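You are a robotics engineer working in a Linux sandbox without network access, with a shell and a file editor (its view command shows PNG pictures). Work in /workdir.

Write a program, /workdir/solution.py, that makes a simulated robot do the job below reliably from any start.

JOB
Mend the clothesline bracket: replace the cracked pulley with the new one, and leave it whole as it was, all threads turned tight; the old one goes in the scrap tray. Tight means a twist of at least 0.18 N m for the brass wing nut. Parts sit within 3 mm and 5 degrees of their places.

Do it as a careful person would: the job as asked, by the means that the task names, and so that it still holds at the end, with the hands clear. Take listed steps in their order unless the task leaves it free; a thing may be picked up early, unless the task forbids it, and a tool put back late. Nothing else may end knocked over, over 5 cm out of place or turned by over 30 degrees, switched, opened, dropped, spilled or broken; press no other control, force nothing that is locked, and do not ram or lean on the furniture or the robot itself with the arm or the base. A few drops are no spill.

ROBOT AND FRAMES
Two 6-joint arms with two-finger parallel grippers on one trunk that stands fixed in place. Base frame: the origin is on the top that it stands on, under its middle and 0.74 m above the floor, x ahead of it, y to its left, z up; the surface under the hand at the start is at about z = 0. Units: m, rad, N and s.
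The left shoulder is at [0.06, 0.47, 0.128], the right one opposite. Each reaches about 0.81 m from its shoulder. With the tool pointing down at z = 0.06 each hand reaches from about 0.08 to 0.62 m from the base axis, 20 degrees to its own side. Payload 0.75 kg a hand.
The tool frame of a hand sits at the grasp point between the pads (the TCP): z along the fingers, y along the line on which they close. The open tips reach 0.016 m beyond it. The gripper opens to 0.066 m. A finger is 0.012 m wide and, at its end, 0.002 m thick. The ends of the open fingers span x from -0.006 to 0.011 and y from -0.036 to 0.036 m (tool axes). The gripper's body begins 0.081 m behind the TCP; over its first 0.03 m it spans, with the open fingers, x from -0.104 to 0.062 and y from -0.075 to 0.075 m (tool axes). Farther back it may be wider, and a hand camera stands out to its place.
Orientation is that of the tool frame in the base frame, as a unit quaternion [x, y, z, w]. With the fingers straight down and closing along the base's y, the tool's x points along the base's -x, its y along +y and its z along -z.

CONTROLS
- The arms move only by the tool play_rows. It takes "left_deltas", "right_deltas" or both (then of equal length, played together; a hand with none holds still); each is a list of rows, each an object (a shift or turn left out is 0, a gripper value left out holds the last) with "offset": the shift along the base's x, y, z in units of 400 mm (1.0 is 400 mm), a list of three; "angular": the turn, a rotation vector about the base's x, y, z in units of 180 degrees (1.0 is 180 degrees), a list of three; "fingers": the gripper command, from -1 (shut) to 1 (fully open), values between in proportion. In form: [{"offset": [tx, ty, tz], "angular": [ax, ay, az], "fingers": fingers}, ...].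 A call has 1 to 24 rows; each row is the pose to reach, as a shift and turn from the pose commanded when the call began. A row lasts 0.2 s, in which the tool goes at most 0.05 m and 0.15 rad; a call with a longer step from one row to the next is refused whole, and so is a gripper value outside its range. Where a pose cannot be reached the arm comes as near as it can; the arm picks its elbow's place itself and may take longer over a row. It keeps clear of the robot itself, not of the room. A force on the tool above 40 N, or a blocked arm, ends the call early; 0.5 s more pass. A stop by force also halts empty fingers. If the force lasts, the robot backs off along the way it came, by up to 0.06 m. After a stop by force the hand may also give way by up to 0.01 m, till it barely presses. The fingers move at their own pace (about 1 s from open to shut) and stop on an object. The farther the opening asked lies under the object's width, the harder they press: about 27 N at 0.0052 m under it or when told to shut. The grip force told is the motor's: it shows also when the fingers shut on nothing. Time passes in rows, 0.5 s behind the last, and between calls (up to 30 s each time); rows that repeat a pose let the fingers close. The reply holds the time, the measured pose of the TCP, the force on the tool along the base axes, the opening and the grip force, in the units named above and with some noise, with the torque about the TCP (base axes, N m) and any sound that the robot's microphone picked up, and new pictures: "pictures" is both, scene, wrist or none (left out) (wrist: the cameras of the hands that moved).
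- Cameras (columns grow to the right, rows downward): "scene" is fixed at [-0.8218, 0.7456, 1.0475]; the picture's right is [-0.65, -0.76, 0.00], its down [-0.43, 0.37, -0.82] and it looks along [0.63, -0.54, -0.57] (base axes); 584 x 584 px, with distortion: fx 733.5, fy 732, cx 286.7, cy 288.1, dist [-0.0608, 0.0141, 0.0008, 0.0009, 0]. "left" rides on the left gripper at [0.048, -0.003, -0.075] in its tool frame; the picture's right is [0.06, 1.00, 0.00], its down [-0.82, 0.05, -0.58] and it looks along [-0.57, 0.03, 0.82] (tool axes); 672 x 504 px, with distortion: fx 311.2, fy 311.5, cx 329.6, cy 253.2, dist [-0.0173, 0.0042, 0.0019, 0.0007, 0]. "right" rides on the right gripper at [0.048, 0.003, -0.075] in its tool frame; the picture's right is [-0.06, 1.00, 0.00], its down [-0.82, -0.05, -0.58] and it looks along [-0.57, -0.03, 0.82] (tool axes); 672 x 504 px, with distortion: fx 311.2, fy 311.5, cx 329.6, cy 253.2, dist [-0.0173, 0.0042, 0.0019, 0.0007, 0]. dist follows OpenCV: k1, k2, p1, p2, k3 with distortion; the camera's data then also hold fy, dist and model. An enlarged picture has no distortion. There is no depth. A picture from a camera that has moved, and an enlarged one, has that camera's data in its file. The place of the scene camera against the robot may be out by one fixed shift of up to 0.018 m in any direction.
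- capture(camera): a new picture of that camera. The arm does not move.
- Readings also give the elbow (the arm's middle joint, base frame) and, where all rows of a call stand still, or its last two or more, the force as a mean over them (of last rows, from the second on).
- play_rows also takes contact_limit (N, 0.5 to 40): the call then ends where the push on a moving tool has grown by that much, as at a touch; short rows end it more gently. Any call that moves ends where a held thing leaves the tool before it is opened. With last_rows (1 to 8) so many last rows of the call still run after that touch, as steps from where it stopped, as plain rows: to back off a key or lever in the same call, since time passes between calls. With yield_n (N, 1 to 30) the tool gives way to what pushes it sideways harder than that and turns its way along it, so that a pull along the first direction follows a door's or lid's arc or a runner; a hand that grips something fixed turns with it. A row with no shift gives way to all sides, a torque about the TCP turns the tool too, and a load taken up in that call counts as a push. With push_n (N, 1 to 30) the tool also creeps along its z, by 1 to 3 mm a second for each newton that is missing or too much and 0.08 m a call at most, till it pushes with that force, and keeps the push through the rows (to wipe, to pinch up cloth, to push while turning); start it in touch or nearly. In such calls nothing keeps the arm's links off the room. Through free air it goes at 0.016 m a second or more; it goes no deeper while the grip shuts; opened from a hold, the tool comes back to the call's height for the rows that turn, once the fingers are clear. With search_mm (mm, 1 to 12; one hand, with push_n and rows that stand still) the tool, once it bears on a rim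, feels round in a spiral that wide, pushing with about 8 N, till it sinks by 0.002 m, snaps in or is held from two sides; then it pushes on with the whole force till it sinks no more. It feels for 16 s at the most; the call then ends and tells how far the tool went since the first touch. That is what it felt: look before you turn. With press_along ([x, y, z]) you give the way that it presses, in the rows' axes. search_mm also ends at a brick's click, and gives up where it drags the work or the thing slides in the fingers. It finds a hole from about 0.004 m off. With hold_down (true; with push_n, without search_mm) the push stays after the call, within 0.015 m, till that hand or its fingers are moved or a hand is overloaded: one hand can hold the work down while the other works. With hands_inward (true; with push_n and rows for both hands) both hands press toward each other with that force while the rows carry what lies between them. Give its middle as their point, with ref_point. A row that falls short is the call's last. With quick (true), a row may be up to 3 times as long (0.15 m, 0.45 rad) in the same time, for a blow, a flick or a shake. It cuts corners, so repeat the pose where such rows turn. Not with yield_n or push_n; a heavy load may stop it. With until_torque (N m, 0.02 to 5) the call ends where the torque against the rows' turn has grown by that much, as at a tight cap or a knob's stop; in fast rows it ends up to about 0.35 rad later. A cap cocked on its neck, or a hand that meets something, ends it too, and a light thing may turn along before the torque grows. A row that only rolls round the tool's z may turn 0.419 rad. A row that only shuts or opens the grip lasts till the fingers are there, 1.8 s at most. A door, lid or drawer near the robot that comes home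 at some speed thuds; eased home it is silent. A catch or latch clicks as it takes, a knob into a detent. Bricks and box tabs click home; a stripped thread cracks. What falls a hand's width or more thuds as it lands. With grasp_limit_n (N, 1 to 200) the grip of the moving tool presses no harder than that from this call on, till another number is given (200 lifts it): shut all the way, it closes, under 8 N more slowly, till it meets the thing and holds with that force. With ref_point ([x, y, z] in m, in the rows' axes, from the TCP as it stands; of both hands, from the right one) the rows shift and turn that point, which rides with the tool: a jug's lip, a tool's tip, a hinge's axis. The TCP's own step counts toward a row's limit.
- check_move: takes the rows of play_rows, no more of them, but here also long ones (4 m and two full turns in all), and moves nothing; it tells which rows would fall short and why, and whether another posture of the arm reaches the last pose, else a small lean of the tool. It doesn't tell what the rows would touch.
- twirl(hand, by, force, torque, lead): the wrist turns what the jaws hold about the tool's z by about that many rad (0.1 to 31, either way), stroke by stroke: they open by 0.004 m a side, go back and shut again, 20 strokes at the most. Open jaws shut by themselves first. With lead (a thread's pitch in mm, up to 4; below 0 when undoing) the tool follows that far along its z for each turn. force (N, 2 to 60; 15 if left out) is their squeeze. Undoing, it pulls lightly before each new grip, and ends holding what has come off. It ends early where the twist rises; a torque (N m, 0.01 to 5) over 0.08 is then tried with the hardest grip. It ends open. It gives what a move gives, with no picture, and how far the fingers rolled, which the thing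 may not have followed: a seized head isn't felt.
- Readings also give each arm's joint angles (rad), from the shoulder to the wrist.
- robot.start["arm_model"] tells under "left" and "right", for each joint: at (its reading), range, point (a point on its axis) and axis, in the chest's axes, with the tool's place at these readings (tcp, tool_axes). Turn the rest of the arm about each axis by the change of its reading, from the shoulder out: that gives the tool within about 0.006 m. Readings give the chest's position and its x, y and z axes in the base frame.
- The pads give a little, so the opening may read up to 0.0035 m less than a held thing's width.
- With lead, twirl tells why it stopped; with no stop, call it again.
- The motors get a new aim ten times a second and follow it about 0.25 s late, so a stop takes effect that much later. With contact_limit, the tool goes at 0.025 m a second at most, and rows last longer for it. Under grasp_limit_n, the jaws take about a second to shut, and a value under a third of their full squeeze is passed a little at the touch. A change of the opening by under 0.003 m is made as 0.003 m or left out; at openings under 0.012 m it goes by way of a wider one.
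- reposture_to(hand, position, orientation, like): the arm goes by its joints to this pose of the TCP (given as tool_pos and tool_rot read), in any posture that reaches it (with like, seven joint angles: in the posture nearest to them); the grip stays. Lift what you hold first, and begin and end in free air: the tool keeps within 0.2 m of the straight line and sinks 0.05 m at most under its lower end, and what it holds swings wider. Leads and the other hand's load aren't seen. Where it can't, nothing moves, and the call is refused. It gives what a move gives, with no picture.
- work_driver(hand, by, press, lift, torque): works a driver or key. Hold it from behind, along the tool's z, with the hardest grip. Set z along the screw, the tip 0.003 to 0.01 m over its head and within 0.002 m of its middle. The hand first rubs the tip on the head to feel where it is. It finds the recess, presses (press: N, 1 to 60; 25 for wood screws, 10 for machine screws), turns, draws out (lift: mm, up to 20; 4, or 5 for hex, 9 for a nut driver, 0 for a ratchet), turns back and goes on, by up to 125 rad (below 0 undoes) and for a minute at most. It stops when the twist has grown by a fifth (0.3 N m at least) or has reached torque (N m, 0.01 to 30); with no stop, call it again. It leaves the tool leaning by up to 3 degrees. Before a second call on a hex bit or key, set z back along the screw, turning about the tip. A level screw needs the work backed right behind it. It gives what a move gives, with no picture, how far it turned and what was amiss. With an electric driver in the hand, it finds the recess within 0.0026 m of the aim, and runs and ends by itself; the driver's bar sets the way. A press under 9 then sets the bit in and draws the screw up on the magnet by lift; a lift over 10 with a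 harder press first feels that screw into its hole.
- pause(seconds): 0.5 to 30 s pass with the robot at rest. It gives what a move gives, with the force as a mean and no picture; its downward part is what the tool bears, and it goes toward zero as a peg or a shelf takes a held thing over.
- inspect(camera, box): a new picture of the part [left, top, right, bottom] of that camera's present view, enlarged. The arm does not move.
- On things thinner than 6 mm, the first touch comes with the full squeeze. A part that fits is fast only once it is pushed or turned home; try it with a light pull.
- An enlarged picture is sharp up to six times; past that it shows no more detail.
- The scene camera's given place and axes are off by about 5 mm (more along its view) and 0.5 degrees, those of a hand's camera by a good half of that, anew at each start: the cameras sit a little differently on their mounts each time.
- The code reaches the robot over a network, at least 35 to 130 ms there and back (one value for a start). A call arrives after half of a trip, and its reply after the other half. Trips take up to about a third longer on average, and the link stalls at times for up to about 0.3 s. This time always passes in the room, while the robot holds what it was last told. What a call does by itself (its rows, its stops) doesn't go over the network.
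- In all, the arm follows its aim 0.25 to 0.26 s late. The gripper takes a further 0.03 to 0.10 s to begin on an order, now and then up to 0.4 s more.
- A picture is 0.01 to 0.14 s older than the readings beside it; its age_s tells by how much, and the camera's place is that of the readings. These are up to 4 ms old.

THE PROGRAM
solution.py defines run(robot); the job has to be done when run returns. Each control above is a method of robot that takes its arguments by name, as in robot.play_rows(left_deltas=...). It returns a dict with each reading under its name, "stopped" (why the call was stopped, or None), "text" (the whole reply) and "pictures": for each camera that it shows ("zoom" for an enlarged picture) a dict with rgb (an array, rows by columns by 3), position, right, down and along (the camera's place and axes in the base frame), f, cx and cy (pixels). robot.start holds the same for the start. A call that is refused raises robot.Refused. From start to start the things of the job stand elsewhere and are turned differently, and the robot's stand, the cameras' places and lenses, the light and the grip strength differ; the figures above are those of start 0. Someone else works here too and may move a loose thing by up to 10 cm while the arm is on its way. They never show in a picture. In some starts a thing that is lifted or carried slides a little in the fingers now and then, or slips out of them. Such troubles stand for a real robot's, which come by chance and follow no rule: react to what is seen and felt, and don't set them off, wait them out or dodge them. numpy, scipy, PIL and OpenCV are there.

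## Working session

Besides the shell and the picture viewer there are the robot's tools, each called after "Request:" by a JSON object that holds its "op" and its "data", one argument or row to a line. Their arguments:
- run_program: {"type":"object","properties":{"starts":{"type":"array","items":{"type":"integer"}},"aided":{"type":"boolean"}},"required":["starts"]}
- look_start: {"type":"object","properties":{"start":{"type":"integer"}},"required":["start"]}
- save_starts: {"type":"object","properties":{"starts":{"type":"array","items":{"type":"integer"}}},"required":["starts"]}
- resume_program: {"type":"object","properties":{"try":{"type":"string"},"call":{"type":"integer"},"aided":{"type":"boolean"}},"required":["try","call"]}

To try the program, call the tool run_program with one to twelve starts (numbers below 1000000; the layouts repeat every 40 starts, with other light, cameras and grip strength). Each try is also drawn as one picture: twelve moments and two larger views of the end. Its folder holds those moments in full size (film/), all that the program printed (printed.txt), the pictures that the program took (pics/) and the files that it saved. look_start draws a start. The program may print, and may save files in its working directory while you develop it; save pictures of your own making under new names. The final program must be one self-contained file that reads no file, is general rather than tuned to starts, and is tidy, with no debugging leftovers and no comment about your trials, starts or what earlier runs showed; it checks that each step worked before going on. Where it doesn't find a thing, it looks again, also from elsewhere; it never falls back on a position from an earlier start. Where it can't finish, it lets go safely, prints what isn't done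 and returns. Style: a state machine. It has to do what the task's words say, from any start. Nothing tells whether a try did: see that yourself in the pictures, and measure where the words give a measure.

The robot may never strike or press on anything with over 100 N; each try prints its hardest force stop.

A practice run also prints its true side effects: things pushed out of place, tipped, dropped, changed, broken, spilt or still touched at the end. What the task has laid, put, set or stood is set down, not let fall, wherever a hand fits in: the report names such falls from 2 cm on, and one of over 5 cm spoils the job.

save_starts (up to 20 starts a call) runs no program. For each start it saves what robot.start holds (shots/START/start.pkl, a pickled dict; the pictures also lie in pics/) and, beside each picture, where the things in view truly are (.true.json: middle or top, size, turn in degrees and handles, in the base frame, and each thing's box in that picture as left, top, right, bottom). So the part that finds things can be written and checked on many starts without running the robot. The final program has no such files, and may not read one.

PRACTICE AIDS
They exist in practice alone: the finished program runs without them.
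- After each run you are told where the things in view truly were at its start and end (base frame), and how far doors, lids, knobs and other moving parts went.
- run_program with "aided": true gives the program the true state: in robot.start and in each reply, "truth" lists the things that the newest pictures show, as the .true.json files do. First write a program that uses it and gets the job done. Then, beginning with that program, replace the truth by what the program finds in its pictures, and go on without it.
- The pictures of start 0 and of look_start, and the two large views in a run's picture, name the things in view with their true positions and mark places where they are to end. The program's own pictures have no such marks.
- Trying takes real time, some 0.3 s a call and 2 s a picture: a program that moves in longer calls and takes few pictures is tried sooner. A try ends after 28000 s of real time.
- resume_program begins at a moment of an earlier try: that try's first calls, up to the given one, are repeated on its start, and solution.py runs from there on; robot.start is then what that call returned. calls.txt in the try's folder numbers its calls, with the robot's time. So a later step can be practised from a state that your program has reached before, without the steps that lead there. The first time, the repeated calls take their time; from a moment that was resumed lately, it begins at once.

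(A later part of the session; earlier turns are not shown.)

```bash
cd /workdir/dev; cat src/00_head.py src/10_shapes.py src/20_sight.py
```

```text
"""Mend the clothesline bracket: swap its cracked pulley for the new one.

The hand cameras are aligned on their own fingers and the arms on the bracket.  Every
loose thing is followed by fitting its shape to the pictures.  A state machine (Job)
picks the next step from what is known about the things and checks each step by sight.
Lengths are in metres, except in the shape tables, which are in millimetres.
"""
import itertools
from collections import Counter, namedtuple

import cv2
import numpy as np
from scipy import ndimage
from scipy.spatial import ConvexHull
from scipy.spatial.transform import Rotation

# ---------------------------------------------------------------- poses

UP = np.array([0.0, 0.0, 1.0])


def turn(vector):
    return cv2.Rodrigues(np.asarray(vector, float))[0]


def frame(rotation, position):
    pose = np.eye(4)
    pose[:3, :3], pose[:3, 3] = rotation, position
    return pose


def at(x=0.0, y=0.0, z=0.0, yaw=0.0):
    return frame(turn([0, 0, yaw]), [x, y, z])


def turned(x=0.0, y=0.0, z=0.0):
    return frame(turn([x, y, z]), [0, 0, 0])


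def inverse(pose):
    return frame(pose[:3, :3].T, -pose[:3, :3].T @ pose[:3, 3])


def apply(pose, points):
    return np.asarray(points) @ pose[:3, :3].T + pose[:3, 3]


def gap(goal, pose):
    """The shift and the turn (six numbers) that bring pose to goal."""
    return np.r_[goal[:3, 3] - pose[:3, 3], Rotation.from_matrix(goal[:3, :3] @ pose[:3, :3].T).as_rotvec()]


def moved(pose, change):
    return frame(turn(change[3:]) @ pose[:3, :3], pose[:3, 3] + change[:3])


def shifted(pose, shift):
    return frame(pose[:3, :3], pose[:3, 3] + shift)


def spun(pose, pivot, angle):
    """The pose turned about the upright line through pivot, anticlockwise from above."""
    return at(*pivot, angle) @ at(*-pivot) @ pose


def level(pose):
    return at(*pose[:3, 3], yaw_of(pose))


def yaw_of(pose):
    return np.arctan2(pose[1, 0], pose[0, 0])


def yaw_from(start, pose):
    return wrap(yaw_of(pose) - yaw_of(start))


def tilt_of(pose):
    return np.arccos(np.clip(pose[2, 2], -1, 1))


def apart(one, other):
    """The level distance between two poses."""
    return np.hypot(*(one[:2, 3] - other[:2, 3]))


def wrap(angle, period=2 * np.pi):
    return (angle + period / 2) % period - period / 2


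def hand_down(x, y, z, yaw=0.0, lean=0.0):
    """A tool pose with the fingers down, leant about the line on which they close."""
    return at(x, y, z, yaw) @ turned(y=np.pi + lean)


# ---------------------------------------------------------------- shapes

# A body is a list of convex parts.  A part without a colour only hides what lies behind
# it.  Its weight tells how surely its outline shows; at 0 the outline is not used.
Part = namedtuple('Part', 'colour points weight', defaults=[1])


def angles(count, span=2 * np.pi):
    return np.arange(count) * span / count


def box(xs, ys, zs):
    return np.array(list(itertools.product(xs, ys, zs))) / 1000


def disc(radius, zs, x=0, y=0, corners=40):
    return np.array([(x + radius * np.cos(a), y + radius * np.sin(a), z) for a in angles(corners) for z in zs]) / 1000


def pulley_body(colour, x=0, z=0):
    return [Part(colour, np.vstack([disc(28, (z + face, z + face + 2.5), x), disc(20, (z + 9,), x)]), weight)
            for face, weight in ((0, 0.3), (15.5, 1))]


def nut_body():
    wing = ((5, 2.5), (7, 2.5), (15, 7.3), (18, 12.8), (17.6, 19), (15.5, 21), (12.5, 21), (5.5, 10.5))
    wings = [np.array([(side * x, y, z) for x, z in wing for y in (-1.6, 1.6)]) / 1000 for side in (-1, 1)]
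    return [Part('brass', points) for points in [disc(7, (0, 11), corners=24)] + wings]


def bar_body():
    holes = [Part('hole', disc(3.6, (10.1,), x, corners=16)) for x in (-90, 0, 90)]
    return [Part(None, box((-112, 112), (-12, 12), (0, 9.9))), Part('grey', box((-112, 112), (-12.25, 12.25), (10,)))] + holes


def tray_body():
    corners = itertools.product((-1, 1), repeat=2)
    rings = [disc(9, (z,), sx * (51 - inset), sy * (46 - inset), 16) for sx, sy in corners for z, inset in ((0, 2), (28, 0))]
    return [Part('red', np.vstack(rings))]


def bracket_body():
    """What stays in place: arm, blocks, wall plate, pins and the two sound pulleys."""
    parts = [Part(None, box((-163, 184), (-12.5, 12.5), (31, 55))), Part('grey', box((-160, 184), (-11, 11), (56,)), 0),
             Part(None, box((183, 188), (-41, 41), (3, 84))), Part(None, disc(4, (56.5, 86), corners=8))]
    for x in (-140, 152):
        parts += [Part(None, box((x - 16, x + 16), (-51, 51), (0, 35))), Part(None, box((x - 9, x + 9), (-15, 15), (31, 59)))]
    for x in (-90, 90):
        parts += pulley_body('green', x, 59) + [Part(None, disc(3, (88.2, 102.5), x, corners=8))]
    return parts


def finger_slice(width, side, height):
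    """The corners of a finger's cross-section, so many millimetres behind its tip."""
    inner, outer, z = width * 500, width * 500 + 1.83 + 0.435 * height, 16 - height
    corners = [(-2.35 - 0.361 * height, inner + 0.102 * height), (-2.35 - 0.361 * height, outer),
               (7.6 + 0.203 * height, outer), (7.6 + 0.203 * height, inner + 0.102 * height)]
    return np.array([(x, side * y, z) for x, y in corners]) / 1000


def fingers_body(width):
    return [Part('dark', np.vstack([finger_slice(width, side, height) for height in span]), int(span[0] == 0))
            for side in (-1, 1) for span in ((0, 40), (36, 95))]


def hand_points(width):
    """Points spread over the fingers, their rail, the camera, the handle and the wrist."""
    def grid(*spans):
        return box(*(np.linspace(low, high, 1 + int(np.ceil((high - low) / 16))) for low, high in spans))
    points = []
    for side, height in itertools.product((-1, 1), (0, 6, 12, 20, 28, 36, 45, 55, 65, 80, 95)):
        corners = finger_slice(width, side, min(height, 65))
        corners[:, 2] = (16 - height) / 1000
        corners[2:, 0] += 0.009 * (height >= 55)
        points += [corners, (corners + np.roll(corners, 1, axis=0)) / 2]
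    points += [grid((-24, 24), (-75, 75), (-81, -81)), grid((45, 66), (-22, 22), (-72, -72)),
               box((-24, 0, 24), (-75, 75), (-110,)), box((66,), (-22, 0, 22), (-95,)),
               grid((-110, -30), (-22, 22), (-106, -106)), box((-110,), (-22, 0, 22), (-126, -146)),
               disc(34, (-125, -155, -185, -215), corners=8)]
    return np.vstack(points)


def solid(points):
    """The faces of a convex solid, as rows of outward normal and offset."""
    return np.unique(ConvexHull(points).equations.round(5), axis=0)


def solids_of(body):
    return [solid(part.points) for part in body if np.ptp(part.points[:, 2]) > 0]


def grasp_at(height, yaw, lean=0.0, x=0.0, y=0.0):
    """The tool's pose on a thing when the middle of the pads' ends is at that height on it."""
    return hand_down(x, y, height, yaw, lean) @ at(-0.0023, 0, -0.012)


def resting(kind, spot, tilt):
    """A thing's pose when it lies on a spot, tipped about its x axis."""
    points = apply(turned(x=tilt), kind.points)
    return spot @ at(0, -points[:, 1].mean(), -points[:, 2].min()) @ turned(x=tilt) if tilt else spot


# points: spread over its surface; yaws: turns at which it looks different; width: across the grasp;
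# opening: of the fingers that go round it; grasps: the tool's poses on it, in groups of like ones;
# tilts: about its x axis, at which it may come to lie; girth: the height and width at which it is held then.
Kind = namedtuple('Kind', 'body solids points height yaws width opening grasps tilts girth', defaults=[(), None])


def pulley_kind(colour):
    points = disc(28, (0, 18), corners=16)
    grasps = [[grasp_at(0.007, yaw, lean) for yaw in angles(16)] for lean in np.radians([0, -15, 15, -30, 30])]
    return Kind(pulley_body(colour), [solid(points)], points, 0.018, [0.0], 0.056, 0.066, grasps, (0.5, 1.57), (0.009, 0.056))


HUB = 0.008     # the height at which a wing nut is held
NUT = Kind(nut_body(), solids_of(nut_body()), np.vstack([part.points for part in nut_body()])[::3], 0.021,
           angles(12, np.pi), 0.014, 0.05, [[grasp_at(HUB, yaw) for yaw in angles(2)]], (1.57, 2.03), (0.014, 0.036))
BAR = Kind(bar_body(), solids_of(bar_body()), box(np.linspace(-112, 112, 15), (-12, 0, 12), (0, 10)), 0.01,
           angles(24, np.pi), 0.024, 0.05, [[grasp_at(0.006, yaw)] for yaw in angles(2)])
TRAY = Kind(tray_body(),
            [solid(box((side * 54, side * 60), (-55, 55), (0, 28))) for side in (-1, 1)]
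            + [solid(box((-60, 60), (side * 49, side * 55), (0, 28))) for side in (-1, 1)],
            box(np.linspace(-58, 58, 7), np.linspace(-53, 53, 7), (2, 20)), 0.028, angles(12, np.pi), 0.003, 0.024,
            [[grasp_at(0.02, yaw + flip, 0, *apply(at(yaw=yaw), [along, wall, 0])[:2]) for flip in angles(2)
              for yaw, wall in zip(angles(4), (0.053, 0.058) * 2) for along in (-0.03, 0, 0.03)]])
BRACKET = Kind(bracket_body(), solids_of(bracket_body()), None, 0.1, [], 0, 0, [])
POLE = [solid(disc(50, (0, 40), corners=12)),
        solid(np.vstack([disc(42, (40,), corners=12), disc(30, (110,), corners=12)])),
        solid(np.vstack([disc(23, (100,), corners=12), disc(23, (600,), -160, corners=12)]))]


# ---------------------------------------------------------------- sight

WOOD = np.array([180.0, 135.0, 78.0])
Stroke = namedtuple('Stroke', 'part own corners')
Fit = namedtuple('Fit', 'values spread support edges')


def white_balance(pictures):
    """Channel gains that bring the table top to its standard colour."""
    pixels = np.vstack([cv2.blur(picture['rgb'], (5, 5))[:250:4, ::4].reshape(-1, 3) for picture in pictures]) + 1.0
    red, green, blue = pixels.T
    wood = (red > 50) & (blue < 0.65 * red) & (green > 0.5 * red) & (green < red)
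    return WOOD / np.median(pixels[wood], axis=0) if wood.sum() > 100 else np.ones(3)


def camera_pose(picture):
    axes = np.array([picture['right'], picture['down'], picture['along']], float).T
    return frame(Rotation.from_matrix(axes).as_matrix(), picture['position'])


def sample(image, pixels):
    pixels = np.asarray(pixels, np.float32)
    return cv2.remap(image, pixels[..., 0], pixels[..., 1], cv2.INTER_LINEAR, borderMode=cv2.BORDER_REPLICATE)


class View:
    """One picture, with the camera's pose in the room and the bodies known to be in it."""

    def __init__(self, picture, gains):
        self.focus = np.array([picture['f'], picture.get('fy', picture['f'])])
        self.centre = np.array([picture['cx'], picture['cy']])
        matrix = np.eye(3)
        matrix[:2, :2], matrix[:2, 2] = np.diag(self.focus), self.centre
        rgb = cv2.undistort(np.ascontiguousarray(picture['rgb']), matrix, np.array(picture.get('dist', [0] * 5), float))
        self.size = np.array(rgb.shape[1::-1])
        r, g, b = cv2.split(cv2.GaussianBlur(rgb * gains.astype(np.float32), (0, 0), 0.8))
        pale = b - 0.7 * g + 17
        # A field falls off across a thing's edge.  For cream, any change of colour counts.
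        self.field = {'green': g - r, 'red': r - 1.4 * g, 'brass': -pale, 'grey': pale, 'cream': cv2.merge([r, g, b]),
                      'hole': -pale, 'dark': -r - g - b}
        grey = (b > 0.8 * g) & (g > 55) & (r < 1.3 * g) & (r > 0.8 * g)
        # Brass mirrors what is near it, so on steel or under the hand it is only yellower than its surroundings.
        blueness = (b + 4) / (g + 1)
        light, dim = (cv2.morphologyEx(image, cv2.MORPH_BLACKHAT, np.ones((51, 51))) for image in (pale, blueness))
        self.shows = {
            'green': g - r > 0.08 * (g + r) + 3,
            'red': r > 1.9 * g + 10,
            'brass': ((pale < -14) | (pale < 15) & (light > 32) | (blueness < 0.3) & (dim > 0.18)) & (r > 1.1 * g),
            'grey': grey,
            'cream': (g > 0.83 * r) & (g < r) & (b * r < g * (1.85 * g - 0.8 * r)) & (b < 0.88 * g) & (b > 0.5 * g) & (g > 45),
            'hole': ~grey,
            'dark': np.maximum(r, b) < 75,
            'wood': (abs(r - 1.22 * g - 15) < 12 + np.maximum(pale, 0)) & (pale > -15) & (b < 0.87 * g) & (r > 1.15 * g) & (g > 45)}
        self.pose = np.eye(4)
        self.below = []     # (body, pose) of the things in the room
        self.above = []     # (body, pose) of the fingers and of what they hold

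    def pixels(self, points):
        """Where points given in the camera's axes show."""
        return points[..., :2] / np.maximum(points[..., 2:], 1e-4) * self.focus + self.centre

    def inside(self, pixels, margin=3):
        return ((pixels > margin) & (pixels < self.size - 1 - margin)).all(axis=-1)

    def ground(self, pixel, height):
        """The point at that height which shows at the pixel, or None above the horizon."""
        ray = self.pose[:3, :3] @ np.r_[(pixel - self.centre) / self.focus, 1]
        return self.pose[:3, 3] + ray * (height - self.pose[2, 3]) / ray[2] if ray[2] < -0.2 else None

    def corners(self, part, pose):
        """The corners of a part's outline, in the camera's axes."""
        points = apply(inverse(self.pose) @ pose, part.points)
        behind = points[:, 2] < 0.01
        if behind.all():
            return None
        if behind.any():
            a, b = points[behind][:, None], points[~behind][None]
            cuts = a + (b - a) * (0.01 - a[..., 2:]) / (b[..., 2:] - a[..., 2:])
            points = np.vstack([points[~behind], cuts.reshape(-1, 3)])
        return points[cv2.convexHull(self.pixels(points).astype(np.float32), returnPoints=False)[:, 0]]

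    def paint(self, body=(), pose=None, held=False):
        """Draw all parts from the bottom up.  Gives them and, per pixel, the number of the top one."""
        def parts(bodies, own=False):
            return [(part, where, own) for parts, where in bodies for part in parts]

        def height(layer):
            heights = apply(layer[1], layer[0].points)[:, 2]
            return min(heights.mean(), heights.min() + 0.006)
        own = parts([(body, pose)], True)
        layers = sorted(parts(self.below) + own * (not held), key=height) + parts(self.above) + own * held
        strokes, numbers = [], np.full(self.size[::-1], -1, np.int16)
        for part, where, is_own in layers:
            corners = self.corners(part, where)
            if corners is None:
                continue
            outline = np.round(self.pixels(corners) * 8).astype(np.int32)
            cv2.fillConvexPoly(numbers, outline, len(strokes), shift=3)
            if not is_own and part.colour in (None, 'dark', 'brass'):
                cv2.polylines(numbers, [outline], True, len(strokes), 4, shift=3)
            strokes.append(Stroke(part, is_own, corners))
        return strokes, numbers

    def outline(self, body, pose, held):
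        """Points on the body's visible edges: per part, in the body's axes, with pixels and normals."""
        strokes, numbers = self.paint(body, pose, held)
        colours = np.array([stroke.part.colour for stroke in strokes] + [None])
        for number, (part, own, corners) in enumerate(strokes):
            if not (own and part.colour and part.weight):
                continue
            ends = np.vstack([corners, corners[:1]])
            path = self.pixels(ends)
            sides = np.diff(path, axis=0)
            length = np.r_[0, np.cumsum(np.hypot(*sides.T) + 1e-9)]
            spots = np.arange(1, length[-1], 4.0 if length[-1] > 200 else 2.5)
            pixels = np.c_[np.interp(spots, length, path[:, 0]), np.interp(spots, length, path[:, 1])]
            depths = 1 / np.interp(spots, length, 1 / ends[:, 2])
            normals = (sides[:, ::-1] * [1, -1] / np.diff(length)[:, None])[np.searchsorted(length, spots) - 1]
            keep = self.inside(pixels, 5)
            pixels, depths, normals = pixels[keep], depths[keep], normals[keep]
            inner, outer = (numbers[tuple(np.round(pixels + step * normals).astype(int).T[::-1])] for step in (-1.5, 2.5))
            keep = (colours[inner] == part.colour) & (outer < number) & (colours[outer] != part.colour)
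            if keep.any():
                points = np.c_[(pixels - self.centre) / self.focus, np.ones(len(pixels))] * depths[:, None]
                yield part, apply(inverse(pose) @ self.pose, points[keep]), pixels[keep], normals[keep]

    def edges(self, colour, pixels, normals, reach):
        """For each point, how far along its normal the colour ends, or NaN if it does not."""
        steps = np.arange(-reach - 2, reach + 2.1, 0.5)
        lines = pixels[:, None] + normals[:, None] * steps[:, None]
        field, shows = sample(self.field[colour], lines), sample(self.shows[colour].view(np.uint8), lines) > 0
        fall = field[:, 3:-5] - field[:, 5:-3]
        fall = np.linalg.norm(fall, axis=2) if fall.ndim == 3 else fall
        # Shadows on the table may pass for brass, so there a steep fall is enough.
        ends = ~shows[:, 8:] | (colour == 'brass') & (fall > 3)
        proper = (shows[:, :-8] | shows[:, 2:-6]) & ends & self.inside(lines[:, 4:-4])
        worth = fall * proper / (1 + (steps[4:-4] / reach) ** 2)
        rows, best = np.arange(len(pixels)), np.clip(worth.argmax(axis=1), 1, fall.shape[1] - 2)
        a, b, c = (fall[rows, best + k] for k in (-1, 0, 1))
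        offsets = steps[4:-4][best] + 0.5 * np.clip((a - c) / np.minimum(2 * (a - 2 * b + c), -1e-6), -1, 1)
        return np.where(proper[rows, best] & (b > 2), offsets, np.nan)

    def match(self, body, pose, reach, held=False):
        """Slide the body's picture by up to reach pixels.  Gives the best agreement (up to 1) and its pose."""
        strokes, numbers = self.paint(body, pose, held)
        own = [number for number, stroke in enumerate(strokes) if stroke.own]
        if not own:
            return 0.0, pose
        numbers = numbers[::2, ::2]
        covered = np.array([not stroke.own and number > own[0] for number, stroke in enumerate(strokes)] + [False])[numbers]
        alone = np.full(np.add(numbers.shape, 2 * reach), -1, np.int16)
        for number in own:
            outline = np.round((self.pixels(strokes[number].corners) / 2 + reach) * 8).astype(np.int32)
            cv2.fillConvexPoly(alone, outline, number, shift=3)
        left, top, wide, high = cv2.boundingRect(cv2.dilate((alone >= 0).view(np.uint8), np.ones((9, 9))))
        half, total, most = reach // 2, 0.0, 0.0
        for colour in {part.colour for part in body} - {None, 'hole'}:
            is_colour = np.array([stroke.part.colour == colour for stroke in strokes] + [False])
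            area = is_colour[alone[top:top + high, left:left + wide]].astype(np.float32)
            if area.sum() < 4:
                continue
            rim = cv2.dilate(area, np.ones((7, 7))) - area
            template = area / area.sum() - rim / max(rim.sum(), 1)
            foreign = is_colour[numbers] & ~np.isin(numbers, own)
            seen = np.pad(np.where(covered | foreign, 0, self.shows[colour][::2, ::2] - 0.5).astype(np.float32), reach + half)
            total = total + cv2.matchTemplate(seen[top:top + high + 2 * half, left:left + wide + 2 * half], template, cv2.TM_CCORR)
            most += 1
        if not most:
            return 0.0, pose
        _, best, _, spot = cv2.minMaxLoc(total)
        middle = apply(pose, np.vstack([part.points for part in body if part.colour]).mean(axis=0))
        there = self.ground(self.pixels(apply(inverse(self.pose), middle)) + 2 * (np.array(spot) - half), middle[2])
        return (0.0, pose) if there is None else (best / most, shifted(pose, there - middle))

    def fit(self, body, place, spread, start=None, held=False, reaches=(10, 6, 3, 2)):
        """Fit the body's outline to the picture.

        place(values) gives the body's pose; the values are expected round zero, with the
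        covariance spread @ spread.T.  The first edges are sought from the pose start.
        """
        x, camera = np.zeros(spread.shape[1]), inverse(self.pose)
        for reach in reaches:
            traces = list(self.outline(body, place(spread @ x) if start is None else start, held))
            if not traces:
                return Fit(spread @ x, spread, 0.0, 0)
            offsets = np.concatenate([self.edges(part.colour, pixels, normals, reach) for part, _, pixels, normals in traces])
            found = np.isfinite(offsets)
            points, pixels, normals = (np.vstack([trace[k] for trace in traces])[found] for k in (1, 2, 3))
            targets = (pixels * normals).sum(axis=1) + offsets[found]

            def misses(x):
                return (self.pixels(apply(camera @ place(spread @ x), points)) * normals).sum(axis=1) - targets
            for scale in (100 if start is not None else reach, reach / 2, reach / 4):
                miss = misses(x)
                slopes = np.array([misses(x + step) - miss for step in np.eye(len(x)) * 1e-3]).T * 1e3
                weighted = slopes.T / (1 + (miss / scale) ** 2)
                normal = weighted @ slopes + np.eye(len(x))
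                x = x - np.linalg.solve(normal, weighted @ miss + x)
            start = None
        good, weights = abs(misses(x)) < 1.2, np.concatenate([[part.weight] * len(points) for part, points, _, _ in traces])
        return Fit(spread @ x, spread @ np.linalg.inv(np.linalg.cholesky(normal)).T, weights[found][good].sum() / weights.sum(), good.sum())

    def blobs(self, colour, height):
        """The places at that height of the patches of a colour that no known body explains."""
        strokes, numbers = self.paint()
        unexplained = self.shows[colour] & np.array([stroke.part.colour not in (colour, 'dark') for stroke in strokes] + [True])[numbers]
        _, _, stats, middles = cv2.connectedComponentsWithStats(cv2.dilate(unexplained.view(np.uint8), np.ones((3, 3))))
        for area, middle in zip(stats[1:, cv2.CC_STAT_AREA], middles[1:]):
            point = self.ground(middle, height)
            if point is not None and area > 40:
                distance = np.linalg.norm(point - self.pose[:3, 3])
                depth = (point - self.pose[:3, 3]) @ self.pose[:3, 2]
                yield point, area * depth ** 3 / distance / self.focus.prod()
```

```bash
cd /workdir/dev; cat src/30_arm.py src/40_room.py
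```

```text
# ---------------------------------------------------------------- arms

class Trouble(Exception):
    """A step did not go as planned."""


class Arm:
    """One arm.  Its poses are the best guess of the true ones: the readings plus the slack.

    The slack is six joint offsets and a shift of the base; sightings of the bracket update it.
    """

    JOINTS = [0, 1, 3, 4, 5, 6]
    SHAKE = np.array([1, 1.5, -1.3, 1, 1, 1]) * 0.014

    def __init__(self, robot, side):
        self.robot, self.side = robot, side
        model, chest = robot.start['arm_model'][side], np.array(robot.start['chest position'])
        self.rest = np.array(model['at'])[self.JOINTS]
        self.limits = np.array(model['range'])[self.JOINTS]
        self.pivots = np.array(model['point'])[self.JOINTS] + chest
        self.axes = np.array(model['axis'])[self.JOINTS]
        self.axes /= np.linalg.norm(self.axes, axis=1, keepdims=True)
        self.rest_pose = frame(Rotation.from_matrix(np.array(model['tool_axes']).T).as_matrix(), model['tcp'] + chest)
        self.shoulder = self.pivots[1]
        self.outward = np.sign(self.shoulder[1])
        self.slack, self.aligned_at = np.zeros(9), self.rest
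        self.load = None
        self.read(robot.start)
        self.aim = self.joints
        self.listed_mount = inverse(self.chain(self.joints)[0]) @ camera_pose(robot.start['pictures'][side])
        self.mount, self.gains = self.listed_mount, np.ones(3)

    def chain(self, joints):
        """The tool's pose as the robot would read it, and its Jacobian."""
        pose, pivots, axes = np.eye(4), np.empty((6, 3)), np.empty((6, 3))
        for k, (pivot, axis, angle) in enumerate(zip(self.pivots, self.axes, joints - self.rest)):
            pivots[k], axes[k], rotation = apply(pose, pivot), pose[:3, :3] @ axis, turn(axis * angle)
            pose = pose @ frame(rotation, pivot - rotation @ pivot)
        pose = pose @ self.rest_pose
        return pose, np.vstack([np.cross(axes, pose[:3, 3] - pivots).T, axes.T])

    def solve(self, goal, joints):
        """Joint angles near the given ones at which the tool reads goal, and what is left over."""
        for _ in range(25):
            pose, jacobian = self.chain(joints)
            error = gap(goal, pose)
            if abs(error).max() < 1e-5:
                break
            step = np.linalg.solve(jacobian.T @ jacobian + 1e-6 * np.eye(6), jacobian.T @ error)
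            joints = joints + step * min(1, 0.5 / abs(step).max())
        return joints, abs(error).max()

    def where(self, joints, change=0.0):
        slack = self.slack + change
        return shifted(self.chain(joints + slack[:6])[0], slack[6:])

    @property
    def pose(self):
        return self.where(self.joints)

    def joints_for(self, pose, near=None, margin=0.02):
        """Joint angles that put the tool at pose, or None if there are none within the limits."""
        seed = (self.rest if near is None else near).copy()
        seed[2] = max(seed[2], 0.3)
        if near is None:
            old, new = (np.arctan2(*(p[:3, 3] - self.shoulder)[1::-1]) for p in (self.rest_pose, pose))
            seed[0] += wrap(new - old) * self.axes[0, 2]
            now, jacobian = self.chain(seed)
            seed[5] += wrap(yaw_of(pose) - yaw_of(now)) * np.sign(jacobian[5, 5])
        joints, error = self.solve(shifted(pose, -self.slack[6:]), seed + self.slack[:6])
        joints = joints - self.slack[:6]
        if near is None:
            joints[5] = wrap(joints[5])
        within = (joints > self.limits[:, 0] + margin).all() and (joints < self.limits[:, 1] - margin).all()
        return joints if error < 1e-4 and within else None

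    def must_reach(self, pose, near):
        joints = self.joints_for(pose, near)
        if joints is None:
            raise Trouble(f'the {self.side} hand cannot reach {pose[:3, 3].round(3)}')
        return joints

    def strain(self, pose):
        """How awkward the pose is for this arm: 0 at an easy reach, 1 when stretched or folded."""
        reach = np.linalg.norm(pose[:3, 3] - 0.2 * pose[:3, 2] - self.shoulder)
        return ((reach - 0.38) / 0.19) ** 4 if reach < 0.585 else np.inf

    def between(self, start, end, step):
        """Poses on the straight line between two postures, each with joint angles close to it."""
        a, b = self.where(start)[:3, 3], self.where(end)[:3, 3]
        turning = sum(np.linalg.norm(gap(self.where(start + (end - start) * (k + 1) / 4),
                                         self.where(start + (end - start) * k / 4))[3:]) for k in range(4))
        count = int(max(np.linalg.norm(b - a) / step, turning / 0.11)) + 1
        for share in np.arange(1, count + 1) / count:
            joints = start + share * (end - start)
            yield frame(self.where(joints)[:3, :3], a + share * (b - a)), joints

    def line(self, start, end, step):
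        return [self.solve(shifted(pose, -self.slack[6:]), joints + self.slack[:6])[0] - self.slack[:6]
                for pose, joints in self.between(start, end, step)]

    def overhead(self, joints):
        """A few postures on the way from the present one to another, well above the table."""
        lifted = np.array([0, -0.25, 0, 0, 0, 0])
        return [self.aim + (joints - self.aim) * share + lifted * np.sin(np.pi * share) for share in np.linspace(0.125, 1, 8)]

    def rows(self, path):
        start, rows, last = self.chain(self.aim)[0], [], np.zeros(3)
        for joints in path:
            change = gap(self.chain(joints)[0], start)
            axis = change[3:] / max(np.linalg.norm(change[3:]), 1e-9)
            last = change[3:] + axis * 2 * np.pi * round(axis @ (last - change[3:]) / (2 * np.pi))
            rows.append({'offset': (change[:3] / 0.4).tolist(), 'angular': (last / np.pi).tolist()})
        return rows

    def accepts(self, path, alone=False):
        """Whether the robot could follow the path without meeting itself; alone: once the other arm has made way."""
        picks = np.unique(np.linspace(0, len(path) - 1, 24).round().astype(int))
        try:
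            reply = self.robot.check_move(**{self.side + '_deltas': self.rows([path[k] for k in picks])})
        except self.robot.Refused:
            return False
        return 'fall short' not in reply['text'] or alone and 'it does with the' in reply['text']

    def read(self, reply):
        reading = frame(Rotation.from_quat(reply[self.side + '_tool_rot']).as_matrix(), reply[self.side + '_tool_pos'])
        self.joints = self.solve(reading, np.array(reply[self.side + '_joint angles'])[self.JOINTS])[0]
        self.width = reply[self.side + '_width']
        self.force, self.torque = np.array(reply[self.side + '_force']), np.array(reply[self.side + '_torque'])

    def play(self, path, opening=None, **options):
        """Go through the joint angles in path.  Gives False if one of the options ended it early."""
        for first in range(0, len(path), 24):
            rows = self.rows(path[first:first + 24])
            if opening is not None:
                rows = [dict(row, fingers=opening / 0.033 - 1) for row in rows]
            width, reply = self.width, self.robot.play_rows(**{self.side + '_deltas': rows}, **options)
            self.read(reply)
            stop, goal = reply['stopped'] or '', path[first:first + 24][-1]
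            short = 'out of reach' in reply['text']
            self.aim = self.joints if stop or short or 'push_n' in options else goal
            if self.load and ('left the tool' in stop or self.width < width - 0.004):
                raise Trouble(f'the {self.load.name} slipped in the fingers')
            if short and abs(goal - self.joints).max() > 0.2 or stop and not options:
                raise Trouble(f'the {self.side} arm fell short: {stop or "out of reach"}')
            if stop:
                return False
        return True

    def glide(self, pose, step=0.012, **options):
        return self.play(self.line(self.aim, self.must_reach(pose, self.aim), step), **options)

    def shift(self, shift, step=0.012, **options):
        return self.glide(shifted(self.where(self.aim), shift), step, **options)

    def settle(self, pose, tolerance=0.0012):
        """Come to rest at pose.  A fading shake frees the joints from their friction."""
        goal = self.must_reach(pose, self.aim)
        for trust in (0.9, 0.6, 0.6):
            self.play(self.line(self.aim, goal, 0.012) + [goal + self.SHAKE * (1 - k / 12) * (-1) ** k for k in range(13)])
            self.aim = self.aim + trust * (self.joints - self.aim)
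            if np.linalg.norm(gap(pose, self.pose)[:3]) < tolerance:
                break

    def fingers(self, opening):
        self.play([self.aim] * 2, opening)

    def let_go(self, opening):
        self.load = None
        self.fingers(opening)

    def relax(self):
        """Take the load off a hand that bears on something: a stop on contact resets its aim."""
        self.shift(-0.006 * UP, 0.001, contact_limit=1)

    def seek(self):
        """Press straight down and feel round in a spiral till the held thing sinks."""
        if self.play([self.aim] * 2, push_n=8, press_along=[0, 0, -1], search_mm=5):
            self.relax()

    def rise(self, height):
        """Go up; a stretched arm draws in as it does."""
        pose = shifted(self.where(self.aim), UP * height)
        inward = (self.shoulder - pose[:3, 3]) * [0.06, 0.06, 0]
        self.glide(shifted(pose, inward * (self.strain(pose) == np.inf)))

    def twist(self, pivot, angle, rise=0.0, **options):
        """Turn the hand about the upright line through pivot, anticlockwise from above."""
        start, path, count = self.where(self.aim), [self.aim], int(abs(angle) / 0.135) + 1
        for share in np.arange(1, count + 1) / count:
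            path.append(self.must_reach(shifted(spun(start, pivot, angle * share), UP * rise * share), path[-1]))
        return self.play(path[1:], **options)

    def rolled(self, joints, angle):
        """The joint angles with the wrist alone turned, anticlockwise from above."""
        return joints + np.r_[np.zeros(5), angle * np.sign(self.chain(joints)[1][5, 5])]

    def roll(self, angle):
        count = int(abs(angle) / 0.4) + 1
        self.play([self.rolled(self.aim, angle * k / count) for k in range(1, count + 1)])

    def capture(self):
        return self.robot.capture(camera=self.side)['pictures'][self.side]

    def view(self, picture=None):
        picture = picture or self.capture()
        view = View(picture, self.gains)
        view.arm, view.width = self, self.width
        view.joints = self.solve(camera_pose(picture) @ inverse(self.listed_mount), self.joints)[0]
        return view

    def align_camera(self, picture):
        """Find where the camera truly sits, from the outline of the open fingers."""
        view, body = View(picture, self.gains), fingers_body(self.width)
        view.pose = self.listed_mount
        fit = view.fit(body, lambda x: view.pose @ inverse(moved(view.pose, x)), np.diag([0.003] * 3 + [0.005] * 3),
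                       view.match(body, np.eye(4), 40, True)[1], True, (12, 8, 4, 2, 2))
        if fit.support > 0.7:
            self.mount = moved(self.listed_mount, fit.values)
        return fit.support > 0.7


# ---------------------------------------------------------------- the room

class Thing:
    """A loose thing.  Its place is 'seat', 'table', 'tray', 'hand', 'astray' (tipped or on the bracket) or None (unknown)."""

    def __init__(self, name, kind, seat=None, place=None):
        self.name, self.kind, self.seat, self.place = name, kind, seat, place
        self.pose = None        # in the room, as last seen
        self.in_hand = None     # in the tool's axes, while it is held
        self.tight = place == 'seat'

    def seen_at(self, pose):
        """All things look alike after half a turn, so take the way round that is nearer to the last one."""
        flipped = self.pose is not None and abs(yaw_from(self.pose, pose)) > np.pi / 2
        self.pose = pose @ at(yaw=np.pi * flipped)


class Room:
    """What is known about the table and the things on it."""

    CELL, CORNER, CELLS = 0.005, np.array([-0.35, -0.7]), (220, 280)

    def __init__(self, arms):
        self.arms, self.bracket = arms, None
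        # The covariance of the bracket's x, y and yaw and of both arms' slack.
        self.doubt = np.diag(np.square([0.03, 0.03, 0.1] + 2 * [0.03, 0.03, 0.03, 0.04, 0.04, 0.04, 0.002, 0.002, 0.002]))
        self.nuts = [Thing('wing nut', NUT, at(x, 0, 0.088), 'seat') for x in (-0.09, 0.09)]
        self.bar = Thing('keeper bar', BAR, at(z=0.078), 'seat')
        self.old = Thing('cracked pulley', pulley_kind('cream'), at(z=0.059), 'seat')
        self.new = Thing('new pulley', pulley_kind('green'), at(z=0.059))
        self.tray = Thing('scrap tray', TRAY)
        self.things = self.nuts + [self.bar, self.old, self.new, self.tray]
        self.free = np.zeros(self.CELLS, bool)
        self.margin = np.ones(self.CELLS)

    def seat_of(self, thing):
        return self.bracket @ thing.seat

    def offset(self, thing):
        return thing.pose[:3, 3] - self.seat_of(thing)[:3, 3]

    def classify(self, thing):
        """Tell from a thing's pose whether it is on its seat, in the tray, on the table or astray."""
        thing.place = 'table' if thing.pose[2, 3] < 0.025 and tilt_of(thing.pose) < 0.2 else 'astray'
        if thing is self.tray or tilt_of(thing.pose) > 0.3:
            return
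        offset = self.offset(thing)
        if np.hypot(*offset[:2]) < 0.008 and -0.008 < offset[2] < (0.012 if thing.kind is NUT else 0.006):
            thing.place = 'seat'
        elif thing is self.old and (abs(apply(inverse(self.tray.pose), thing.pose[:3, 3])) < [0.032, 0.028, 0.012]).all():
            thing.place = 'tray'

    def lying(self, without=()):
        return [thing for thing in self.things
                if thing.place not in (None, 'hand') and thing.pose is not None and thing not in without]

    def furnish(self, view, without=(), bracket=True):
        """Tell the view where its camera is and what else is in sight."""
        arm = view.arm
        view.tool = arm.where(view.joints)
        view.pose = view.tool @ arm.mount
        view.below = [(thing.kind.body, thing.pose) for thing in self.lying(without)]
        if bracket and self.bracket is not None:
            view.below.append((BRACKET.body, self.bracket))
        view.above = [(fingers_body(view.width), view.tool)]
        if arm.load and arm.load not in without:
            view.above.append((arm.load.kind.body, view.tool @ arm.load.in_hand))

    def assembly(self):
        """The bracket with the pulley and bar that sit on it, as one body."""
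        seated = [thing for thing in (self.old, self.new, self.bar) if thing.place == 'seat']
        parts = [part._replace(points=apply(thing.seat, part.points), weight=part.weight * (part.colour != 'cream'))
                 for thing in seated for part in thing.kind.body]
        return BRACKET.body + parts, seated

    def put_bracket(self, pose):
        for thing in self.things:
            if thing.place == 'seat':
                thing.pose = pose @ (thing.seat if self.bracket is None else inverse(self.bracket) @ thing.pose)
        self.bracket = pose

    def find_bracket(self, views):
        """Look for two green pulleys with the bar between them, and take the clearest sighting."""
        body, sightings = self.assembly()[0], []
        for view in views:
            self.furnish(view)
            spots = [point for point, area in view.blobs('green', 0.07) if 2e-4 < area < 5e-3 and np.hypot(*point[:2]) < 0.6]
            guesses = [at(*(a + b)[:2] / 2, 0, np.arctan2(*(a - b)[1::-1]) + error) for a, b in itertools.combinations(spots, 2)
                       if 0.14 < np.linalg.norm(a - b) < 0.24 for error in (-0.2, -0.1, 0, 0.1, 0.2)]
            sightings.append(self.sight(view, body, guesses, 30, (0.02, 0.02, 0.02, 0.04, 0.04, 0.1)))
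        quality, pose = max(sightings, key=lambda sighting: sighting[0])
        if quality < 80 or abs(pose[2, 3]) > 0.04:
            return False
        self.put_bracket(at(*apply(pose, 0.08 * UP)[:2], 0, yaw_of(pose)))
        aligned = [view for view in views if self.align(view)]
        # The steel arm is longer at the end that bears the wall plate.
        votes = 0
        for view, end in itertools.product(aligned, (-1, 1)):
            self.furnish(view)
            pixels = view.pixels(apply(inverse(view.pose) @ self.bracket, box(np.arange(170, 181, 2) * end, (-5, 0, 5), (56,))))
            votes += end * (view.inside(pixels) & (sample(view.shows['grey'].view(np.uint8), pixels[None])[0] > 0)).sum()
        if votes < 0:
            self.put_bracket(self.bracket @ at(yaw=np.pi))
        return True

    def align(self, view):
        """Update the arms' slack and the bracket's pose from what the view shows of the bracket."""
        arm, (body, seated) = view.arm, self.assembly()
        self.furnish(view, seated, bracket=False)
        first = 3 + 9 * self.arms.index(arm)
        drift = np.zeros(len(self.doubt))
        drift[first:first + 6] = 0.003 + 0.015 * min(np.linalg.norm((view.joints - arm.aligned_at) * [1, 1, 1, 1, 1, 0.2]), 1)
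        spread = np.linalg.cholesky(self.doubt + np.diag(drift ** 2))

        def bracket(x):
            return moved(self.bracket, np.r_[x[:2], 0, 0, 0, x[2]])

        def seen(x):
            return view.tool @ inverse(arm.where(view.joints, x[first:first + 9])) @ bracket(x)
        score, match = view.match(body, self.bracket, 50)
        for start in [match] * int(score > 0.15) + [None]:
            fit = view.fit(body, seen, spread, start)
            if fit.support > 0.65 and fit.edges > 40 and np.linalg.norm(np.linalg.solve(spread, fit.values)) < 6:
                self.put_bracket(bracket(fit.values))
                self.doubt, arm.aligned_at = fit.spread @ fit.spread.T, view.joints
                for each, change in zip(self.arms, fit.values[3:].reshape(2, 9)):
                    each.slack = each.slack + change
                return True
        return False

    @staticmethod
    def trace(view, body, pose, spread):
        """Fit the body's outline from that pose.  Gives the fit's quality (0 if it fails) and pose."""
        fit = view.fit(body, lambda x: moved(pose, x), np.diag(spread))
        return fit.edges * fit.support ** 3 * (fit.support > 0.65 and fit.edges > 15), moved(pose, fit.values)

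    def sight(self, view, body, guesses, reach, spread):
        """Slide the guesses to where they match, and trace the body from the most promising ones."""
        matches = sorted((view.match(body, guess, reach) for guess in guesses), key=lambda match: -match[0])
        if body is BAR.body and matches:
            # Only its ends tell where the bar lies lengthwise, and they may be far from the guess.
            matches = sorted((view.match(body, matches[0][1] @ at(x), reach) for x in np.arange(-0.12, 0.13, 0.02)),
                             key=lambda match: -match[0])
        least = 0.1 if body is TRAY.body else 0.2       # a held pulley hides most of the tray
        traces = [self.trace(view, body, pose, spread) for score, pose in matches[:4] if score > max(least, 0.6 * matches[0][0])]
        return max(traces, key=lambda trace: trace[0], default=(0, None))

    def follow(self, view, thing):
        """Look for a thing where it was last seen, and close by."""
        self.furnish(view, [thing])
        body, last, spread = thing.kind.body, level(thing.pose), (0.01, 0.01, 0.004, 0.02, 0.02, 0.3)
        stages = [(angles(2, np.pi) if thing is self.tray else [0], 40), (thing.kind.yaws, 80)]
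        if thing is self.bar and thing.place == 'seat':
            last, spread, stages = frame(last[:3, :3], self.seat_of(thing)[:3, 3]), (0.001, 0.001, 0.002, 0.01, 0.01, 0.02), []
        elif thing.place == 'astray':
            last, spread, stages = thing.pose, (0.01, 0.01, 0.004, 0.1, 0.1, 0.3), stages[:1]
        quality, pose = self.trace(view, body, last, spread)
        for yaws, reach in stages:
            other = self.sight(view, body, [last @ at(yaw=yaw) for yaw in yaws], reach, spread)
            if other[0] > 1.25 * quality:
                quality, pose = other
            if quality:
                break
        if quality:
            thing.seen_at(pose)
        return quality > 0

    def search(self, views, thing, fallen=False):
        """Look for a thing anywhere on the table, and take its clearest sighting.

        A thing that has fallen may also lie tipped over, or on the bracket.
        """
        kind, best, found = thing.kind, 0, None
        colour = next(part.colour for part in kind.body if part.colour)
        size, tilts = np.prod(np.ptp(kind.points, axis=0)[:2]), (0, *kind.tilts * fallen)
        for view, height in itertools.product(views, (0, 0.06, 0.088) if fallen else (0,)):
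            self.furnish(view, [thing])
            spots = sorted(((abs(np.log(area / size)), point) for point, area in view.blobs(colour, height + kind.height / 2)
                            if 0.12 * size < area < 2.5 * size and np.hypot(*point[:2]) < 0.62), key=lambda spot: spot[0])
            points = ([thing.pose[:3, 3]] if fallen else []) + [point for _, point in spots]
            for point, tilt in itertools.product([point for point in points if self.bears(point, height)][:8], tilts):
                guesses = [resting(kind, at(*point[:2], height, yaw), tilt) for yaw in (angles(18) if tilt else kind.yaws)]
                sway = 0.15 if tilt or height else 0.03
                quality, pose = self.sight(view, kind.body, guesses, 60, (0.02, 0.02, 0.008, sway, sway, 0.3))
                is_level = quality and tilt_of(pose) < 0.15
                quality *= 1.25 if is_level else 1
                if quality > best and self.may_lie(thing, pose) and self.on_wood(view, thing, pose):
                    best, found = quality, at(*pose[:2, 3], 0, yaw_of(pose)) if is_level and pose[2, 3] < 0.03 else pose
        if best:
            thing.seen_at(found)
            self.classify(thing)
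        return best > 0

    def bears(self, point, height):
        """Whether there is something to lie on at that height there: the table or the bracket."""
        along, across, _ = abs(apply(inverse(self.bracket), point))
        return abs(height) < 0.03 or 0.03 < height < 0.115 and along < 0.2 and across < 0.04

    def may_lie(self, thing, pose):
        """Whether the thing could be at rest at that pose, and not inside another one."""
        points = apply(pose, thing.kind.points)
        solid_enough = thing is self.tray or self.distances(points[None], [thing], False)[0, 1:].min() > -0.007
        return solid_enough and tilt_of(pose) < 2.3 and self.bears(points.mean(axis=0), points[:, 2].min())

    @staticmethod
    def on_wood(view, thing, pose):
        """Whether the table or known things show round the thing, as they do not round a printed one."""
        strokes, numbers = view.paint(thing.kind.body, pose)
        own = np.array([stroke.own for stroke in strokes] + [False])[numbers]
        ring = (cv2.dilate(own.view(np.uint8), np.ones((21, 21))) > 0) & ~own
        return ring.any() and (view.shows['wood'] | (numbers >= 0))[ring].mean() > 0.5

    def measure_hold(self, view, thing):
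        """Find how the thing sits in the fingers."""
        self.furnish(view, [thing])
        spread = np.diag([0.004, 0.0007, 0.004, 0.02, 0.15, 0.3 if thing.kind is NUT else 0.03])
        for tilt in (0, -0.35, 0.35, -0.7, 0.7):
            pad = at(z=0.012)
            guess = pad @ turned(y=tilt) @ inverse(pad) @ thing.in_hand
            start = view.match(thing.kind.body, view.tool @ guess, 30, True)[1] if thing.kind is not BAR else None
            fit = view.fit(thing.kind.body, lambda x: view.tool @ moved(guess, x), spread, start, True, (14, 8, 5, 3, 2))
            if fit.support > 0.65 and fit.edges > 25:
                thing.in_hand = moved(guess, fit.values)
                return True
        return False

    def cells(self):
        return np.dstack([np.moveaxis(np.indices(self.CELLS), 0, -1) * self.CELL + self.CORNER, np.zeros(self.CELLS)])

    def map_table(self, views):
        """Mark where bare table was seen.  Anything else that is not a known thing is an obstacle."""
        cells = self.cells()
        for view in views:
            self.furnish(view)
            points = apply(inverse(view.pose), cells)
            pixels, wood = view.pixels(points), view.shows['wood'] & (view.paint()[1] < 0)
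            seen = (points[..., 2] > 0) & view.inside(pixels) & (sample(wood.view(np.uint8), np.clip(pixels, 0, 2000)) > 0)
            self.free |= ndimage.binary_opening(seen, iterations=2)
        known = self.distances(cells.reshape(-1, 1, 3) + 0.02 * UP, unknown=False).min(axis=1).reshape(self.CELLS) < 0.035
        if self.tray.pose is not None:
            known |= np.linalg.norm(cells - self.tray.pose[:3, 3], axis=2) < 0.05
        patches = ndimage.label(ndimage.binary_closing(self.free | known, iterations=2))[0]
        low = patches == np.bincount(patches[patches > 0]).argmax()
        self.margin = (ndimage.distance_transform_edt(low) - ndimage.distance_transform_edt(~low)) * self.CELL

    def lookup(self, grid, points):
        index = np.clip(np.round((points[..., :2] - self.CORNER) / self.CELL).astype(int), 0, np.subtract(self.CELLS, 1))
        return grid[index[..., 0], index[..., 1]]

    def distances(self, points, without=(), unknown=True):
        """For each cloud of points, how near it comes to each obstacle."""
        obstacles = [(POLE, np.eye(4))] + [(thing.kind.solids, thing.pose) for thing in self.lying(without)]
        if self.bracket is not None:
            obstacles.append((BRACKET.solids, self.bracket))
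        columns = []
        for solids, pose in obstacles:
            local = apply(inverse(pose), points.reshape(-1, 3)).astype(np.float32).T
            gaps = [(faces[:, :3].astype(np.float32) @ local + faces[:, 3:].astype(np.float32)).max(axis=0) for faces in solids]
            columns.append(np.min(gaps, axis=0).reshape(len(points), -1).min(axis=1))
        if unknown:
            # What was not seen as table may rise as high as a standing leaflet: surely if steeply, perhaps sheer.
            z, margin = points[..., 2], self.lookup(self.margin, points)
            sheer, steep = (np.maximum(margin + slope * z, z - 0.27).min(axis=1) for slope in (0, 0.32))
            columns.append(np.clip(0.008, sheer, steep))
        return np.array(columns).T
```

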